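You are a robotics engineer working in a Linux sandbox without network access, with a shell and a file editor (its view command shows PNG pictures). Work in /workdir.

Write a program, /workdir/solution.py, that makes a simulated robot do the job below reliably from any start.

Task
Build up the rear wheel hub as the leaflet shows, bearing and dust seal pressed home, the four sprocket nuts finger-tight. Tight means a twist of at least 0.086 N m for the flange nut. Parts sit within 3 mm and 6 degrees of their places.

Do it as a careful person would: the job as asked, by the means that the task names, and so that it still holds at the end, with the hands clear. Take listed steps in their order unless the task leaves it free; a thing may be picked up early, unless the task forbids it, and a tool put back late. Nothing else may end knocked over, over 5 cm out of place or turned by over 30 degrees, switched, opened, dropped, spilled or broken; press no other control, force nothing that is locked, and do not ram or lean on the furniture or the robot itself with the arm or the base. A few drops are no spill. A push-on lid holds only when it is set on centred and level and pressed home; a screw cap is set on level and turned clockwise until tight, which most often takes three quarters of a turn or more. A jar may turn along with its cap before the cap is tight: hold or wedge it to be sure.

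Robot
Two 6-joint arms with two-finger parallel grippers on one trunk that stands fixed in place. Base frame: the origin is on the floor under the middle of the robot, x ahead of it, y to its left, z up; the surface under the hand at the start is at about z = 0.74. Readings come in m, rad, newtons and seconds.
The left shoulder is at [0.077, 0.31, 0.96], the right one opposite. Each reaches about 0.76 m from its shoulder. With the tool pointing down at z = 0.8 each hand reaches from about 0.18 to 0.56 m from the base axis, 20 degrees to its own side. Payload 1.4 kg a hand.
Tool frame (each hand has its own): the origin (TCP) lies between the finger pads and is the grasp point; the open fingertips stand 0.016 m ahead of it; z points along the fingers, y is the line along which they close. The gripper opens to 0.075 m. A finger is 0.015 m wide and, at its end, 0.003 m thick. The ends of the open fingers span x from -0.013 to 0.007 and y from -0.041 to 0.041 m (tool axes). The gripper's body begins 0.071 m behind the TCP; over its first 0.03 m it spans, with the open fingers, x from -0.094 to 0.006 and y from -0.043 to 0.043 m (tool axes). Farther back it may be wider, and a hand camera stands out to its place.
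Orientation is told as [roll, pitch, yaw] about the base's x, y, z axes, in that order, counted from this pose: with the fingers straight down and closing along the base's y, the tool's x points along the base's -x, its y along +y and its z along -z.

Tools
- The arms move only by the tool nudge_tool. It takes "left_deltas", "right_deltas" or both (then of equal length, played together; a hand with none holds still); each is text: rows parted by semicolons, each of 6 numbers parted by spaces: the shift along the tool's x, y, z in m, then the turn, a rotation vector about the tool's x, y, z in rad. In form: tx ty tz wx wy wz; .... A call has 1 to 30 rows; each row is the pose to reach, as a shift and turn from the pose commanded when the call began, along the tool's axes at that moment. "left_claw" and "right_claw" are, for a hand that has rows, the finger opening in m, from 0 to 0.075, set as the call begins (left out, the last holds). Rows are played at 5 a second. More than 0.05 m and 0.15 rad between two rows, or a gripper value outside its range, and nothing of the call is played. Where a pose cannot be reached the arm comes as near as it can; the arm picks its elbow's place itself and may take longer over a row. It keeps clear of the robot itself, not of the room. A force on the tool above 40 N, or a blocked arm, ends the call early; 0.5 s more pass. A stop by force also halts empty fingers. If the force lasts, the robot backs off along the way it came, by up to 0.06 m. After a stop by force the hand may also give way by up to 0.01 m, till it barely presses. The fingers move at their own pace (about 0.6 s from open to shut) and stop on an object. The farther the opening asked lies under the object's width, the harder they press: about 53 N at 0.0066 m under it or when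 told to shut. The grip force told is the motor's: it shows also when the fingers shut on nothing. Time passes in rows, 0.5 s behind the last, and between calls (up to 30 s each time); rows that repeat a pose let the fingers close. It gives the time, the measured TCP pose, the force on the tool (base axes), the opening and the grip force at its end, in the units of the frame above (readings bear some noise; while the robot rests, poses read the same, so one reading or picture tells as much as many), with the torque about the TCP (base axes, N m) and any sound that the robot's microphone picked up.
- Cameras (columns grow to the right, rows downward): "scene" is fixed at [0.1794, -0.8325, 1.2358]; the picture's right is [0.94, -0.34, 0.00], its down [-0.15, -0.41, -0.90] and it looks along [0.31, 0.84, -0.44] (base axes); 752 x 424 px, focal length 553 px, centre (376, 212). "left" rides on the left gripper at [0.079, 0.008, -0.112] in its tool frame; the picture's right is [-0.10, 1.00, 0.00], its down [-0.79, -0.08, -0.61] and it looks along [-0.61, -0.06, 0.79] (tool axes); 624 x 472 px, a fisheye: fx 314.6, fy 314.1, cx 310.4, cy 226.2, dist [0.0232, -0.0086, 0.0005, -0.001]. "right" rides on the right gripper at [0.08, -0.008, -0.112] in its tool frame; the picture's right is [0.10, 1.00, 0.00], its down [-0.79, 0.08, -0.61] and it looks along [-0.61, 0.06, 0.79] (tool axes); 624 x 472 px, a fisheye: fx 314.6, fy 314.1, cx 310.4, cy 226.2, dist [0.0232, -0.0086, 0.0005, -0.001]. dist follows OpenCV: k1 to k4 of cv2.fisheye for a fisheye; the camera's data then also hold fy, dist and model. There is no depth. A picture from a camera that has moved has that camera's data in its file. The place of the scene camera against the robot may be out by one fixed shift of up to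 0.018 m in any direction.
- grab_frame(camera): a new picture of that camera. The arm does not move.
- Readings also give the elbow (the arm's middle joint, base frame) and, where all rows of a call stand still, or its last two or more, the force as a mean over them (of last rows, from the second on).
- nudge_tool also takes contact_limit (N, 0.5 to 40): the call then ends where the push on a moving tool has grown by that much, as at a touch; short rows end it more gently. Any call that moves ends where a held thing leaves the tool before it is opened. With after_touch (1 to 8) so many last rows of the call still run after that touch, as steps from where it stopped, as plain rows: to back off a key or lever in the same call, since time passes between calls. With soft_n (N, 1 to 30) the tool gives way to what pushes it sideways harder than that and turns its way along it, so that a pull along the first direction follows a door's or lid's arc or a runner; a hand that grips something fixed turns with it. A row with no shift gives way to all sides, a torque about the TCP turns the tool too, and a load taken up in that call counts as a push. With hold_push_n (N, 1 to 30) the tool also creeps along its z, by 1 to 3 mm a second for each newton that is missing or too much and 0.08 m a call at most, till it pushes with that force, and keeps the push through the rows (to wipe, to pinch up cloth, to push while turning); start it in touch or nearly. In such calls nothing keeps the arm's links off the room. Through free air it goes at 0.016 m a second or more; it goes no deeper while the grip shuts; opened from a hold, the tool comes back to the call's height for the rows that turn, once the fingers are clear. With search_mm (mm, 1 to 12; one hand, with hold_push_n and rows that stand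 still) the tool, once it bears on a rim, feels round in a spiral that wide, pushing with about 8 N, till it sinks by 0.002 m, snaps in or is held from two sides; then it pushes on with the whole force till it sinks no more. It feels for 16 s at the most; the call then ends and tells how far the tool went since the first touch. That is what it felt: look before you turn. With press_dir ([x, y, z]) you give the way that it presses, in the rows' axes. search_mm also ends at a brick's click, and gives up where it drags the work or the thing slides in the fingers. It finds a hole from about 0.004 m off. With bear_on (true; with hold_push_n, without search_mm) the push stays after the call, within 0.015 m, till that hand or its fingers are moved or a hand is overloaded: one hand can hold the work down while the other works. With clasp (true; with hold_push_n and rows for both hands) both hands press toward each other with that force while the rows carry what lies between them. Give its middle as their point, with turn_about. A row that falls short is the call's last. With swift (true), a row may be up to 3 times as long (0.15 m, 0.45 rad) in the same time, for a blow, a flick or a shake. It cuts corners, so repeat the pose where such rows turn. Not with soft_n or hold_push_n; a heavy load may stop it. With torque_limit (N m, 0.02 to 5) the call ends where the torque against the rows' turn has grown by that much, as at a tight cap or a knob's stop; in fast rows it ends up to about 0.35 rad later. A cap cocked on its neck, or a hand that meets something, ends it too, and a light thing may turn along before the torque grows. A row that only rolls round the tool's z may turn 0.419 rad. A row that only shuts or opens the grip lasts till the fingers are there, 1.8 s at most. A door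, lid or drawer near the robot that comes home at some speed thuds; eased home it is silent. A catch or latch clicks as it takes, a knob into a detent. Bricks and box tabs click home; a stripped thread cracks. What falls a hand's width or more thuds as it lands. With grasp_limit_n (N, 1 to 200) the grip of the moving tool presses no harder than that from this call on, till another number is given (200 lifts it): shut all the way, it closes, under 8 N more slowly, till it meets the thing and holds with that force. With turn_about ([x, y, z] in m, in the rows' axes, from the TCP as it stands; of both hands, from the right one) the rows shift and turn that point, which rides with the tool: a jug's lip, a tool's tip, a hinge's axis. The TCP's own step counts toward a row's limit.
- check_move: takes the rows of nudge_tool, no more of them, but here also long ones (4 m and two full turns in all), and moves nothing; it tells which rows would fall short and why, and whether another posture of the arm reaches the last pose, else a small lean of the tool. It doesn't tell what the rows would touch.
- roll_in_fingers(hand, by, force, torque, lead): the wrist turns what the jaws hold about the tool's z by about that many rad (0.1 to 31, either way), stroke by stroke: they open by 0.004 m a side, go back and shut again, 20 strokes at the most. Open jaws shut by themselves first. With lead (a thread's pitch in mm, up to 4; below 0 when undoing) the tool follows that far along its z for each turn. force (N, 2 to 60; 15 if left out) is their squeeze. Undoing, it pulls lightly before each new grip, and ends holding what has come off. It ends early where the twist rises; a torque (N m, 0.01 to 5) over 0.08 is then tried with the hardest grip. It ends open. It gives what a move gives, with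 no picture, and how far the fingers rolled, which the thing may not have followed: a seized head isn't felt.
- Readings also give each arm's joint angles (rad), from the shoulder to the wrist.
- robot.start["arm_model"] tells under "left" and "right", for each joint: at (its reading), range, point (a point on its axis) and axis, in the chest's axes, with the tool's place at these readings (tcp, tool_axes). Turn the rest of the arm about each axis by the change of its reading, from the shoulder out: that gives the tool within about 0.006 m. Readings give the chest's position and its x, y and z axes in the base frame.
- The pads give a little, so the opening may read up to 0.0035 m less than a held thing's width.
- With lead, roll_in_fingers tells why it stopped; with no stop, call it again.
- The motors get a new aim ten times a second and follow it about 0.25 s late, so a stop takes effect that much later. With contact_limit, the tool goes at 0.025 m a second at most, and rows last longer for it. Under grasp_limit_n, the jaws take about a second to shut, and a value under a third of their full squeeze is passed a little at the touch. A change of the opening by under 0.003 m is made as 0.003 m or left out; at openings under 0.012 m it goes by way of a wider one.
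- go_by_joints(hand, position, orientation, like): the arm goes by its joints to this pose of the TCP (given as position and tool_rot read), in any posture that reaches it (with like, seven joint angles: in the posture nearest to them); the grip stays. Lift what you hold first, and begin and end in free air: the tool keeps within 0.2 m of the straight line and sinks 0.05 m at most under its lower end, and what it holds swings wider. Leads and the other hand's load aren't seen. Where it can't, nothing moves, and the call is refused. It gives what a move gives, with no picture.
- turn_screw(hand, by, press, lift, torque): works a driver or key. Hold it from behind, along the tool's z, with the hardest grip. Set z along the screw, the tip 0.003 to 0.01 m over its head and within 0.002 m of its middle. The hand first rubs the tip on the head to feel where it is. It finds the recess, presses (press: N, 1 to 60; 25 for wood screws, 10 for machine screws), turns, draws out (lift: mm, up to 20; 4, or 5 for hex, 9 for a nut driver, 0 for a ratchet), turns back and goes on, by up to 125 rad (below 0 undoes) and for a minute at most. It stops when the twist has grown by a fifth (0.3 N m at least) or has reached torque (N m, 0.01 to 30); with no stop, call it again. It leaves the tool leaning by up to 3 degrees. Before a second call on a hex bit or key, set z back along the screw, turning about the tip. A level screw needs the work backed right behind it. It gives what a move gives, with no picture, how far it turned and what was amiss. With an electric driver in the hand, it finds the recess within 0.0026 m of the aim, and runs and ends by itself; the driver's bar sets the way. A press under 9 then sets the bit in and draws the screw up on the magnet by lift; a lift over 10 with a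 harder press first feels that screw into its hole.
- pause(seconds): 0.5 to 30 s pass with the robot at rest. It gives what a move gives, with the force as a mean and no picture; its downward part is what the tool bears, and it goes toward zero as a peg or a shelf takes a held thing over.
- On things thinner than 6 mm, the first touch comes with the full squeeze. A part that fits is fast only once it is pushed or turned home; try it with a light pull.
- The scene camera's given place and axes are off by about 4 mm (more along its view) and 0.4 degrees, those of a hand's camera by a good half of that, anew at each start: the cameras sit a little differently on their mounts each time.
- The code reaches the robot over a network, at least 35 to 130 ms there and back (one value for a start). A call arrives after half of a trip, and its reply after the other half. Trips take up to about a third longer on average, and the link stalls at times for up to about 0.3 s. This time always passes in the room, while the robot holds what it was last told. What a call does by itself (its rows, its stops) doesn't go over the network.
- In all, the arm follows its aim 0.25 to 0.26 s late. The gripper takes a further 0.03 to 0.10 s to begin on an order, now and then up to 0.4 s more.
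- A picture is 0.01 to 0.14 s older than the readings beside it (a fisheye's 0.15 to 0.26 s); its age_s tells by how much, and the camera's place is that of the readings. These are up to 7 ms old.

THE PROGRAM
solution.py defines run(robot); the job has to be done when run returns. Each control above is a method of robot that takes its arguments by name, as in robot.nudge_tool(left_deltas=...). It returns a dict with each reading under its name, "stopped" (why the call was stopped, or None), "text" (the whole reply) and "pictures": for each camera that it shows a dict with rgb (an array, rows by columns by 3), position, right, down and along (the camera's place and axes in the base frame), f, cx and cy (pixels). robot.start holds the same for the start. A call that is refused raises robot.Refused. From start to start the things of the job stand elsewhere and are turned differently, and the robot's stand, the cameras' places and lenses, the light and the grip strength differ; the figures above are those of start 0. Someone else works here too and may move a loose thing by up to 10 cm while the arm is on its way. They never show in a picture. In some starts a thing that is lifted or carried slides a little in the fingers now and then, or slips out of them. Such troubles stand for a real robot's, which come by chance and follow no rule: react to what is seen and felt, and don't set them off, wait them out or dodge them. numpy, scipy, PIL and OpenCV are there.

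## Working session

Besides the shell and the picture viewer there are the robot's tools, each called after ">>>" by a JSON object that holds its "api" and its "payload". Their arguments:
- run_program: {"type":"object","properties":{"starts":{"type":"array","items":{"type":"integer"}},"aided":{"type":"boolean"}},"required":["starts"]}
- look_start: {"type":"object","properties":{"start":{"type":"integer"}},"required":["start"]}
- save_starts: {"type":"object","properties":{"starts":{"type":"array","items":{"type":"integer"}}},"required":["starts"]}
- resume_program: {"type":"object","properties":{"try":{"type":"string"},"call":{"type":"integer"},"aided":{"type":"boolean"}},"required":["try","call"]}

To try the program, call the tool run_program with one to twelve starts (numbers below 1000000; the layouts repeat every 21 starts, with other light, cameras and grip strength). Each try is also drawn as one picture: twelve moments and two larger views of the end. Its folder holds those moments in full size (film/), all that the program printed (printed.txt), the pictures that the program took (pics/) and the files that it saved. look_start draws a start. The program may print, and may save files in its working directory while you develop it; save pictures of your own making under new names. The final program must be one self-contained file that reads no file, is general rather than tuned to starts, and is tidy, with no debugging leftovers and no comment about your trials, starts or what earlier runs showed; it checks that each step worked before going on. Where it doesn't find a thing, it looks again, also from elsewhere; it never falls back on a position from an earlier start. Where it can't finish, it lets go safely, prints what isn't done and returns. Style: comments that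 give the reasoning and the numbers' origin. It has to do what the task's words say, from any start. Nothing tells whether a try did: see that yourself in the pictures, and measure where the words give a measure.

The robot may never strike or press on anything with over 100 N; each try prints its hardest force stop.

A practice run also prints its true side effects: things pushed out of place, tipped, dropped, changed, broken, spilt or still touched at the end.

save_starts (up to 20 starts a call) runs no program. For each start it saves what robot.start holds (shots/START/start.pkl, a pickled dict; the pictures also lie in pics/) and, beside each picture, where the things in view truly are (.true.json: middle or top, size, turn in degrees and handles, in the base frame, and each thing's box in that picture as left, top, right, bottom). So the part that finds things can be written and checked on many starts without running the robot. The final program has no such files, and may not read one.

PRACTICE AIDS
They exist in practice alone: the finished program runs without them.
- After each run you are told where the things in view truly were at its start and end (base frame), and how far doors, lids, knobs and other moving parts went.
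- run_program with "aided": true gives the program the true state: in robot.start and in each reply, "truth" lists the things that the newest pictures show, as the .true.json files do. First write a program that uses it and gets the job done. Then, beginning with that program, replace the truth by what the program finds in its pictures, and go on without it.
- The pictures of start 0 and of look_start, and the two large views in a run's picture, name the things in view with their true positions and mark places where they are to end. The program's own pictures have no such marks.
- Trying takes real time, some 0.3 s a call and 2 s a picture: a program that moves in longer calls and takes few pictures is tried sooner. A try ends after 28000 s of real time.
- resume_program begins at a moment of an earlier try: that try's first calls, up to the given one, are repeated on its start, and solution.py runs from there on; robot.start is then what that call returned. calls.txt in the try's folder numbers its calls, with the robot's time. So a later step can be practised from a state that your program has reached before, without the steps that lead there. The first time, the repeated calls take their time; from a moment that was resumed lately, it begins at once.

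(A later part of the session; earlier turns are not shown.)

```bash
cd /workdir; cat dev/mk.sh; wc -l src/*
```

```text
#!/bin/bash
# dev build: mk.sh "{'until':3}"   final build: mk.sh final
cd /workdir
if [ "$1" = final ]; then cat src/[a-z]_*.py | grep -v '^ *LOG(' > solution.py; else cat src/[a-z]_*.py dev/log.py > solution.py; echo "CFG=${1:-dict()}" >> solution.py; fi
python -m py_compile solution.py
    98 src/a_geometry.py
   171 src/b_shapes.py
   188 src/c_view.py
   203 src/d_arm.py
   355 src/e_bench.py
   337 src/f_hand.py
   713 src/g_job.py
  2065 total
```

```bash
cd /workdir; dev/mk.sh "dict()"; tail -3 solution.py; df -h /workdir | tail -1
```

```text
    else: job=Job(R)
    DEV['job']=job; g=dict(globals(),job=job,R=R); exec(open('/workdir/dev/'+cfg['exp']).read(),g)
CFG=dict()
/dev/vda        252G   23G   59G  29% /
```

>>> {"api": "run_program", "payload": {"starts": [145,149,151,152,154,155,156,157,158,159,162,164], "aided": true}}

```text
start 145: the program ran to its end; ended at 2186 s after 1034 calls; force stops 0; side effects: none; picture: runs/060_start145/film.png
truly, at the start (base frame, m): rear wheel hub middle [0.407, -0.015, 0.771], turned 0.0 degrees; black distance tube middle [0.483, 0.24, 0.757], turned -138.0 degrees; rubber damper middle [0.397, 0.28, 0.751], turned -27.0 degrees; rubber damper middle [0.742, 0.262, 0.751], turned 23.0 degrees; rubber damper middle [0.539, 0.121, 0.751], turned 95.0 degrees; rubber damper middle [0.543, -0.009, 0.751], turned 16.0 degrees; sprocket carrier middle [0.417, -0.23, 0.761], turned -71.0 degrees; chain sprocket middle [0.603, -0.225, 0.752], turned -70.0 degrees; silver axle collar middle [0.608, 0.148, 0.751], turned 170.0 degrees; wheel bearing middle [0.433, 0.13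, 0.746], turned 49.0 degrees; green dust seal middle [0.652, -0.018, 0.744], turned -64.0 degrees; flange nut middle [0.407, -0.356, 0.746], turned 151.0 degrees; flange nut middle [0.471, -0.443, 0.746], turned 110.0 degrees; flange nut middle [0.591, -0.387, 0.746], turned 75.0 degrees; flange nut middle [0.405, -0.43, 0.746], turned 59.0 degrees
truly, at the end (base frame, m): rear wheel hub middle [0.379, -0.014, 0.771], turned -2.0 degrees; sprocket carrier middle [0.379, -0.014, 0.806], turned -93.0 degrees; chain sprocket middle [0.379, -0.015, 0.813], turned -93.0 degrees; silver axle collar middle [0.379, -0.014, 0.826], turned 94.0 degrees; green dust seal middle [0.379, -0.014, 0.819], turned -39.0 degrees; flange nut middle [0.413, 0.016, 0.822], turned -119.0 degrees; flange nut middle [0.349, 0.02, 0.822], turned -107.0 degrees; flange nut middle [0.409, -0.048, 0.822], turned 64.0 degrees; flange nut middle [0.346, -0.044, 0.822], turned -165.0 degrees
Setback: the damper has to be taken another way
Setback: the grip on the nut is 16.1 mm wide
Setback: the grip on the nut is 16.1 mm wide
ALL DONE t=2186

start 149: the program ran to its end; ended at 2092 s after 1122 calls; force stops 0; side effects: none; picture: runs/060_start149/film.png
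truly, at the start (base frame, m): rear wheel hub middle [0.55, -0.037, 0.771], turned 75.0 degrees; black distance tube middle [0.425, -0.118, 0.757], turned -39.0 degrees; rubber damper middle [0.539, 0.142, 0.751], turned -64.0 degrees; rubber damper middle [0.408, 0.24, 0.751], turned -116.0 degrees; rubber damper middle [0.71, 0.139, 0.751], turned -166.0 degrees; rubber damper middle [0.612, 0.241, 0.751], turned 137.0 degrees; sprocket carrier middle [0.484, -0.26, 0.761], turned -86.0 degrees; chain sprocket middle [0.654, -0.28, 0.752], turned -77.0 degrees; wheel bearing middle [0.434, 0.122, 0.746], turned 176.0 degrees; green dust seal middle [0.399, -0.036, 0.744], turned 143.0 degrees; flange nut middle [0.703, -0.476, 0.746], turned -3.0 degrees; flange nut middle [0.505, -0.432, 0.746], turned 85.0 degrees; flange nut middle [0.49, -0.533, 0.746], turned 161.0 degrees; flange nut middle [0.391, -0.178, 0.746], turned 130.0 degrees
truly, at the end (base frame, m): rear wheel hub middle [0.418, -0.073, 0.771], turned 74.0 degrees; rubber damper middle [0.4, -0.041, 0.789], turned 119.0 degrees; sprocket carrier middle [0.419, -0.074, 0.806], turned -16.0 degrees; chain sprocket middle [0.424, -0.085, 0.829], turned -21.0 degrees; silver axle collar middle [0.623, 0.109, 0.751], turned 10.0 degrees; green dust seal middle [0.428, -0.382, 0.744], turned 86.0 degrees; flange nut middle [0.703, -0.476, 0.746], turned -3.0 degrees; flange nut middle [0.505, -0.432, 0.746], turned 85.0 degrees; flange nut middle [0.49, -0.533, 0.746], turned 161.0 degrees; flange nut middle [0.391, -0.178, 0.746], turned 130.0 degrees
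Setback: the sprocket doesn't sit right, and has to come out again
Setback: the sprocket slipped out of the fingers
Setback: no sprocket is to be found
Setback: the sprocket isn't in its place
Setback: no sprocket is to be found
Setback: the sprocket isn't in its place
Setback: no sprocket is to be found
Setback: the sprocket isn't in its place
Setback: no sprocket is to be found
Setback: the sprocket isn't in its place
Setback: no sprocket is to be found
Setback: the sprocket isn't in its place
Not done: sprocket t=2092

start 151: the program ran to its end; ended at 2355 s after 1096 calls; force stops 0; side effects: none; picture: runs/060_start151/film.png
truly, at the start (base frame, m): rear wheel hub middle [0.498, -0.128, 0.771], turned -83.0 degrees; black distance tube middle [0.56, -0.011, 0.757], turned 131.0 degrees; rubber damper middle [0.681, 0.054, 0.751], turned 24.0 degrees; rubber damper middle [0.449, 0.233, 0.751], turned 157.0 degrees; rubber damper middle [0.67, -0.111, 0.751], turned 142.0 degrees; rubber damper middle [0.576, 0.207, 0.751], turned -44.0 degrees; sprocket carrier middle [0.439, -0.311, 0.761], turned 23.0 degrees; chain sprocket middle [0.653, -0.325, 0.752], turned -70.0 degrees; silver axle collar middle [0.693, -0.03, 0.751], turned 147.0 degrees; wheel bearing middle [0.532, 0.289, 0.746], turned 48.0 degrees; green dust seal middle [0.453, 0.093, 0.744], turned -22.0 degrees; flange nut middle [0.37, -0.084, 0.746], turned 70.0 degrees; flange nut middle [0.505, -0.449, 0.746], turned -74.0 degrees; flange nut middle [0.486, -0.533, 0.746], turned 67.0 degrees; flange nut middle [0.504, -0.568, 0.746], turned -82.0 degrees
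truly, at the end (base frame, m): rear wheel hub middle [0.426, -0.101, 0.771], turned -83.0 degrees; sprocket carrier middle [0.425, -0.101, 0.806], turned 6.0 degrees; chain sprocket middle [0.425, -0.101, 0.813], turned 6.0 degrees; silver axle collar middle [0.425, -0.101, 0.826], turned 127.0 degrees; green dust seal middle [0.425, -0.101, 0.819], turned -176.0 degrees; flange nut middle [0.453, -0.066, 0.822], turned 112.0 degrees; flange nut middle [0.397, -0.136, 0.822], turned -2.0 degrees; flange nut middle [0.39, -0.073, 0.822], turned 110.0 degrees; flange nut middle [0.46, -0.129, 0.822], turned -80.0 degrees
Setback: the collar has to be taken another way
Setback: the collar lies otherwise than it seemed to
Setback: the collar isn't where it was
Setback: the collar lies otherwise than it seemed to
Setback: the collar isn't where it was
Setback: the collar lies otherwise than it seemed to
Setback: the collar lies otherwise than it seemed to
Setback: the collar isn't where it was
Setback: the collar isn't where it was
Setback: the collar isn't where it was
ALL DONE t=2355

start 152: the program ran to its end; ended at 2222 s after 1058 calls; force stops 0; side effects: none; picture: runs/060_start152/film.png
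truly, at the start (base frame, m): rear wheel hub middle [0.563, 0.045, 0.771], turned -100.0 degrees; black distance tube middle [0.474, 0.208, 0.757], turned 139.0 degrees; rubber damper middle [0.624, 0.205, 0.751], turned 102.0 degrees; rubber damper middle [0.406, 0.164, 0.751], turned 101.0 degrees; rubber damper middle [0.696, 0.095, 0.751], turned 26.0 degrees; rubber damper middle [0.601, 0.433, 0.751], turned -124.0 degrees; sprocket carrier middle [0.479, -0.159, 0.761], turned -100.0 degrees; chain sprocket middle [0.658, -0.178, 0.752], turned -76.0 degrees; silver axle collar middle [0.738, 0.333, 0.751], turned 35.0 degrees; wheel bearing middle [0.431, -0.049, 0.746], turned 113.0 degrees; green dust seal middle [0.396, 0.058, 0.744], turned 120.0 degrees; flange nut middle [0.375, -0.26, 0.746], turned 37.0 degrees; flange nut middle [0.5, -0.335, 0.746], turned -115.0 degrees; flange nut middle [0.464, -0.252, 0.746], turned 73.0 degrees; flange nut middle [0.424, -0.265, 0.746], turned -15.0 degrees
truly, at the end (base frame, m): rear wheel hub middle [0.417, -0.079, 0.771], turned -101.0 degrees; sprocket carrier middle [0.418, -0.079, 0.806], turned -102.0 degrees; chain sprocket middle [0.419, -0.078, 0.813], turned 168.0 degrees; silver axle collar middle [0.418, -0.079, 0.826], turned -7.0 degrees; green dust seal middle [0.418, -0.079, 0.819], turned 68.0 degrees; flange nut middle [0.393, -0.041, 0.822], turned 119.0 degrees; flange nut middle [0.38, -0.103, 0.822], turned -9.0 degrees; flange nut middle [0.456, -0.054, 0.822], turned 172.0 degrees; flange nut middle [0.443, -0.116, 0.822], turned 44.0 degrees
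Setback: the sprocket slipped out of the fingers
Setback: the sprocket slipped out of the fingers
ALL DONE t=2222

start 154: the program ran to its end; ended at 2011 s after 931 calls; force stops 0; side effects: none; picture: runs/060_start154/film.png
truly, at the start (base frame, m): rear wheel hub middle [0.456, 0.002, 0.771], turned -49.0 degrees; black distance tube middle [0.651, 0.215, 0.757], turned 11.0 degrees; rubber damper middle [0.426, 0.172, 0.751], turned -13.0 degrees; rubber damper middle [0.524, 0.166, 0.751], turned -96.0 degrees; rubber damper middle [0.413, 0.34, 0.751], turned -56.0 degrees; rubber damper middle [0.53, 0.293, 0.751], turned 18.0 degrees; sprocket carrier middle [0.419, -0.186, 0.761], turned -91.0 degrees; chain sprocket middle [0.601, -0.227, 0.752], turned -74.0 degrees; silver axle collar middle [0.341, 0.247, 0.751], turned 116.0 degrees; wheel bearing middle [0.344, 0.165, 0.746], turned 66.0 degrees; green dust seal middle [0.638, -0.009, 0.744], turned 171.0 degrees; flange nut middle [0.309, -0.195, 0.746], turned -132.0 degrees; flange nut middle [0.489, -0.393, 0.746], turned 112.0 degrees; flange nut middle [0.669, -0.372, 0.746], turned 69.0 degrees; flange nut middle [0.491, -0.345, 0.746], turned -158.0 degrees
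truly, at the end (base frame, m): rear wheel hub middle [0.383, -0.036, 0.771], turned -51.0 degrees; sprocket carrier middle [0.383, -0.036, 0.806], turned -52.0 degrees; chain sprocket middle [0.382, -0.035, 0.813], turned 38.0 degrees; silver axle collar middle [0.382, -0.036, 0.826], turned 18.0 degrees; green dust seal middle [0.383, -0.036, 0.819], turned -170.0 degrees; flange nut middle [0.377, -0.081, 0.822], turned -67.0 degrees; flange nut middle [0.338, -0.03, 0.822], turned -114.0 degrees; flange nut middle [0.427, -0.041, 0.822], turned 174.0 degrees; flange nut middle [0.388, 0.009, 0.822], turned -57.0 degrees
ALL DONE t=2011

start 155: the program ran to its end; ended at 2347 s after 1105 calls; force stops 0; side effects: none; picture: runs/060_start155/film.png
truly, at the start (base frame, m): rear wheel hub middle [0.408, 0.049, 0.771], turned 76.0 degrees; black distance tube middle [0.423, 0.186, 0.757], turned 95.0 degrees; rubber damper middle [0.599, 0.015, 0.751], turned 154.0 degrees; rubber damper middle [0.515, 0.297, 0.751], turned -38.0 degrees; rubber damper middle [0.401, 0.263, 0.751], turned -138.0 degrees; rubber damper middle [0.432, 0.401, 0.751], turned 84.0 degrees; sprocket carrier middle [0.405, -0.147, 0.761], turned -116.0 degrees; chain sprocket middle [0.607, -0.18, 0.752], turned -76.0 degrees; silver axle collar middle [0.609, 0.217, 0.751], turned -43.0 degrees; wheel bearing middle [0.339, 0.361, 0.746], turned 94.0 degrees; green dust seal middle [0.559, 0.115, 0.744], turned -140.0 degrees; flange nut middle [0.581, -0.308, 0.746], turned 69.0 degrees; flange nut middle [0.337, -0.383, 0.746], turned 22.0 degrees; flange nut middle [0.529, 0.031, 0.746], turned -83.0 degrees; flange nut middle [0.515, -0.316, 0.746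], turned -1.0 degrees
truly, at the end (base frame, m): rear wheel hub middle [0.368, -0.043, 0.771], turned 75.0 degrees; sprocket carrier middle [0.368, -0.043, 0.806], turned -107.0 degrees; chain sprocket middle [0.368, -0.043, 0.813], turned 73.0 degrees; silver axle collar middle [0.368, -0.043, 0.826], turned -89.0 degrees; green dust seal middle [0.368, -0.043, 0.819], turned 137.0 degrees; flange nut middle [0.408, -0.022, 0.822], turned 178.0 degrees; flange nut middle [0.347, -0.003, 0.822], turned 124.0 degrees; flange nut middle [0.328, -0.064, 0.822], turned -59.0 degrees; flange nut middle [0.389, -0.082, 0.822], turned 109.0 degrees
Setback: the damper slipped out of the fingers
Setback: the nut has to be taken another way
ALL DONE t=2346

start 156: the program ran to its end; ended at 2089 s after 991 calls; force stops 0; side effects: none; picture: runs/060_start156/film.png
truly, at the start (base frame, m): rear wheel hub middle [0.492, 0.044, 0.771], turned -77.0 degrees; black distance tube middle [0.5, 0.329, 0.757], turned -3.0 degrees; rubber damper middle [0.413, 0.34, 0.751], turned -30.0 degrees; rubber damper middle [0.511, 0.264, 0.751], turned 13.0 degrees; rubber damper middle [0.304, 0.1, 0.751], turned -17.0 degrees; rubber damper middle [0.589, 0.341, 0.751], turned -16.0 degrees; sprocket carrier middle [0.369, -0.232, 0.761], turned -2.0 degrees; chain sprocket middle [0.576, -0.163, 0.752], turned -71.0 degrees; silver axle collar middle [0.592, 0.162, 0.751], turned -18.0 degrees; wheel bearing middle [0.425, 0.22, 0.746], turned 38.0 degrees; green dust seal middle [0.632, 0.039, 0.744], turned 80.0 degrees; flange nut middle [0.352, -0.023, 0.746], turned 39.0 degrees; flange nut middle [0.493, -0.35, 0.746], turned 142.0 degrees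; flange nut middle [0.393, -0.336, 0.746], turned -130.0 degrees; flange nut middle [0.413, -0.119, 0.746], turned -59.0 degrees
truly, at the end (base frame, m): rear wheel hub middle [0.367, -0.059, 0.771], turned -77.0 degrees; sprocket carrier middle [0.368, -0.059, 0.806], turned 12.0 degrees; chain sprocket middle [0.368, -0.059, 0.813], turned -168.0 degrees; silver axle collar middle [0.368, -0.059, 0.826], turned -47.0 degrees; green dust seal middle [0.368, -0.059, 0.819], turned 92.0 degrees; flange nut middle [0.406, -0.083, 0.822], turned 52.0 degrees; flange nut middle [0.392, -0.021, 0.822], turned -121.0 degrees; flange nut middle [0.33, -0.035, 0.822], turned -55.0 degrees; flange nut middle [0.344, -0.097, 0.822], turned 8.0 degrees
ALL DONE t=2089

start 157: the program ran to its end; ended at 1943 s after 940 calls; force stops 0; side effects: none; picture: runs/060_start157/film.png
truly, at the start (base frame, m): rear wheel hub middle [0.542, -0.06, 0.771], turned 41.0 degrees; black distance tube middle [0.428, 0.109, 0.757], turned 77.0 degrees; rubber damper middle [0.546, 0.214, 0.751], turned 106.0 degrees; rubber damper middle [0.36, 0.316, 0.751], turned -164.0 degrees; rubber damper middle [0.497, 0.113, 0.751], turned 130.0 degrees; rubber damper middle [0.653, 0.266, 0.751], turned -169.0 degrees; sprocket carrier middle [0.399, -0.262, 0.761], turned 166.0 degrees; chain sprocket middle [0.598, -0.271, 0.752], turned -70.0 degrees; silver axle collar middle [0.375, 0.135, 0.751], turned 44.0 degrees; wheel bearing middle [0.367, -0.127, 0.746], turned -58.0 degrees; green dust seal middle [0.517, 0.334, 0.744], turned -63.0 degrees; flange nut middle [0.447, -0.473, 0.746], turned 53.0 degrees; flange nut middle [0.494, -0.415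, 0.746], turned 69.0 degrees; flange nut middle [0.364, 0.005, 0.746], turned -97.0 degrees; flange nut middle [0.569, -0.47, 0.746], turned -3.0 degrees
truly, at the end (base frame, m): rear wheel hub middle [0.374, -0.033, 0.771], turned 43.0 degrees; sprocket carrier middle [0.376, -0.032, 0.806], turned -138.0 degrees; chain sprocket middle [0.376, -0.031, 0.813], turned -138.0 degrees; silver axle collar middle [0.375, 0.135, 0.751], turned 44.0 degrees; green dust seal middle [0.517, 0.334, 0.744], turned -63.0 degrees; flange nut middle [0.42, -0.034, 0.822], turned 166.0 degrees; flange nut middle [0.331, -0.03, 0.822], turned -169.0 degrees; flange nut middle [0.373, -0.077, 0.822], turned 4.0 degrees; flange nut middle [0.395, 0.0, 0.822], turned -87.0 degrees
Setback: the nut has to be taken another way
Setback: the fingers miss the nut
Setback: the fingers miss the nut
Setback: the fingers miss the nut
Setback: the fingers miss the nut
Setback: the fingers miss the nut
Setback: the fingers miss the nut
Setback: the fingers miss the nut
Setback: the fingers miss the nut
Setback: the fingers miss the nut
Setback: the fingers miss the nut
Setback: the fingers miss the nut
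Setback: the fingers miss the nut
Not done: nut 4 t=1942

start 158: the program ran to its end; ended at 2309 s after 1109 calls; force stops 0; side effects: none; picture: runs/060_start158/film.png
truly, at the start (base frame, m): rear wheel hub middle [0.508, -0.08, 0.771], turned -90.0 degrees; black distance tube middle [0.4, -0.163, 0.757], turned 32.0 degrees; rubber damper middle [0.52, 0.056, 0.751], turned -167.0 degrees; rubber damper middle [0.408, 0.14, 0.751], turned 155.0 degrees; rubber damper middle [0.338, -0.02, 0.751], turned 149.0 degrees; rubber damper middle [0.647, 0.271, 0.751], turned 32.0 degrees; sprocket carrier middle [0.381, -0.263, 0.761], turned 93.0 degrees; chain sprocket middle [0.603, -0.275, 0.752], turned -70.0 degrees; silver axle collar middle [0.422, 0.035, 0.751], turned 16.0 degrees; wheel bearing middle [0.494, 0.135, 0.746], turned 3.0 degrees; green dust seal middle [0.595, 0.187, 0.744], turned 48.0 degrees; flange nut middle [0.361, -0.389, 0.746], turned -169.0 degrees; flange nut middle [0.407, -0.086, 0.746], turned -38.0 degrees; flange nut middle [0.446, -0.455, 0.746], turned -176.0 degrees; flange nut middle [0.566, -0.562, 0.746], turned 31.0 degrees
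truly, at the end (base frame, m): rear wheel hub middle [0.378, -0.058, 0.771], turned -91.0 degrees; sprocket carrier middle [0.378, -0.059, 0.806], turned 88.0 degrees; chain sprocket middle [0.378, -0.059, 0.813], turned -91.0 degrees; silver axle collar middle [0.378, -0.059, 0.826], turned -75.0 degrees; green dust seal middle [0.378, -0.059, 0.819], turned -23.0 degrees; flange nut middle [0.345, -0.09, 0.822], turned -63.0 degrees; flange nut middle [0.347, -0.027, 0.822], turned 74.0 degrees; flange nut middle [0.411, -0.029, 0.822], turned -65.0 degrees; flange nut middle [0.409, -0.092, 0.822], turned 111.0 degrees
Setback: the damper slipped out of the fingers
Setback: the collar slipped out of the fingers
Setback: the collar isn't where it was
ALL DONE t=2309

start 159: the program ran to its end; ended at 2032 s after 945 calls; force stops 0; side effects: none; picture: runs/060_start159/film.png
truly, at the start (base frame, m): rear wheel hub middle [0.515, -0.136, 0.771], turned 0.0 degrees; black distance tube middle [0.495, 0.17, 0.757], turned -121.0 degrees; rubber damper middle [0.504, 0.047, 0.751], turned -16.0 degrees; rubber damper middle [0.345, 0.073, 0.751], turned 144.0 degrees; rubber damper middle [0.36, -0.046, 0.751], turned -76.0 degrees; rubber damper middle [0.603, 0.21, 0.751], turned 172.0 degrees; sprocket carrier middle [0.437, -0.292, 0.761], turned -92.0 degrees; chain sprocket middle [0.607, -0.327, 0.752], turned -75.0 degrees; silver axle collar middle [0.444, 0.086, 0.751], turned -162.0 degrees; wheel bearing middle [0.587, -0.003, 0.746], turned 175.0 degrees; green dust seal middle [0.487, 0.295, 0.744], turned -102.0 degrees; flange nut middle [0.4, -0.146, 0.746], turned 159.0 degrees; flange nut middle [0.484, -0.414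, 0.746], turned 128.0 degrees; flange nut middle [0.423, -0.396, 0.746], turned -158.0 degrees; flange nut middle [0.365, -0.434, 0.746], turned 149.0 degrees
truly, at the end (base frame, m): rear wheel hub middle [0.381, -0.043, 0.771], turned -2.0 degrees; sprocket carrier middle [0.381, -0.043, 0.806], turned -93.0 degrees; chain sprocket middle [0.38, -0.043, 0.813], turned -93.0 degrees; silver axle collar middle [0.38, -0.043, 0.826], turned 86.0 degrees; green dust seal middle [0.381, -0.043, 0.819], turned 161.0 degrees; flange nut middle [0.414, -0.013, 0.822], turned 112.0 degrees; flange nut middle [0.347, -0.073, 0.822], turned -121.0 degrees; flange nut middle [0.35, -0.01, 0.822], turned -57.0 degrees; flange nut middle [0.411, -0.076, 0.822], turned -130.0 degrees
ALL DONE t=2032

start 162: the program ran to its end; ended at 1997 s after 972 calls; force stops 0; side effects: none; picture: runs/060_start162/film.png
truly, at the start (base frame, m): rear wheel hub middle [0.473, -0.034, 0.771], turned 94.0 degrees; black distance tube middle [0.502, 0.077, 0.757], turned -131.0 degrees; rubber damper middle [0.337, 0.178, 0.751], turned -26.0 degrees; rubber damper middle [0.405, 0.385, 0.751], turned -45.0 degrees; rubber damper middle [0.471, 0.155, 0.751], turned 111.0 degrees; rubber damper middle [0.63, 0.334, 0.751], turned -106.0 degrees; sprocket carrier middle [0.371, -0.221, 0.761], turned -91.0 degrees; chain sprocket middle [0.553, -0.225, 0.752], turned -70.0 degrees; silver axle collar middle [0.382, 0.098, 0.751], turned 47.0 degrees; wheel bearing middle [0.528, 0.226, 0.746], turned 11.0 degrees; green dust seal middle [0.403, 0.28, 0.744], turned -32.0 degrees; flange nut middle [0.406, -0.379, 0.746], turned -167.0 degrees; flange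 nut middle [0.339, -0.365, 0.746], turned -174.0 degrees; flange nut middle [0.276, -0.188, 0.746], turned -127.0 degrees; flange nut middle [0.375, -0.304, 0.746], turned 0.0 degrees
truly, at the end (base frame, m): rear wheel hub middle [0.37, -0.022, 0.771], turned 92.0 degrees; sprocket carrier middle [0.369, -0.022, 0.806], turned -89.0 degrees; chain sprocket middle [0.37, -0.022, 0.813], turned -88.0 degrees; silver axle collar middle [0.369, -0.022, 0.826], turned 21.0 degrees; green dust seal middle [0.369, -0.022, 0.819], turned -39.0 degrees; flange nut middle [0.4, 0.011, 0.822], turned -63.0 degrees; flange nut middle [0.337, 0.009, 0.822], turned -52.0 degrees; flange nut middle [0.338, -0.054, 0.822], turned -56.0 degrees; flange nut middle [0.402, -0.053, 0.822], turned 59.0 degrees
truly, parts that move: light switch rocker turns from -7 (shut) to 7 (open) degrees: 7 at the start, 7 to 7 on the way, 7 at the end
ALL DONE t=1997

start 164: the program ran to its end; ended at 2119 s after 985 calls; force stops 0; side effects: none; picture: runs/060_start164/film.png
truly, at the start (base frame, m): rear wheel hub middle [0.529, -0.029, 0.771], turned -94.0 degrees; black distance tube middle [0.352, 0.038, 0.757], turned 138.0 degrees; rubber damper middle [0.403, 0.332, 0.751], turned -169.0 degrees; rubber damper middle [0.488, 0.417, 0.751], turned 47.0 degrees; rubber damper middle [0.559, 0.128, 0.751], turned 177.0 degrees; rubber damper middle [0.455, 0.169, 0.751], turned 90.0 degrees; sprocket carrier middle [0.385, -0.195, 0.761], turned -84.0 degrees; chain sprocket middle [0.598, -0.227, 0.752], turned -73.0 degrees; silver axle collar middle [0.34, 0.101, 0.751], turned -39.0 degrees; wheel bearing middle [0.623, 0.35, 0.746], turned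 123.0 degrees; green dust seal middle [0.511, 0.278, 0.744], turned 65.0 degrees; flange nut middle [0.633, -0.385, 0.746], turned 48.0 degrees; flange nut middle [0.368, -0.074, 0.746], turned -75.0 degrees; flange nut middle [0.441, -0.346, 0.746], turned -116.0 degrees; flange nut middle [0.406, -0.419, 0.746], turned -163.0 degrees
truly, at the end (base frame, m): rear wheel hub middle [0.369, -0.03, 0.771], turned -93.0 degrees; sprocket carrier middle [0.369, -0.03, 0.806], turned -94.0 degrees; chain sprocket middle [0.368, -0.03, 0.813], turned -95.0 degrees; silver axle collar middle [0.368, -0.029, 0.826], turned -128.0 degrees; green dust seal middle [0.369, -0.03, 0.819], turned 48.0 degrees; flange nut middle [0.398, -0.064, 0.822], turned 110.0 degrees; flange nut middle [0.402, 0.0, 0.822], turned 4.0 degrees; flange nut middle [0.339, 0.004, 0.822], turned -17.0 degrees; flange nut middle [0.335, -0.059, 0.822], turned -63.0 degrees
Setback: the carrier slipped out of the fingers
ALL DONE t=2119
```

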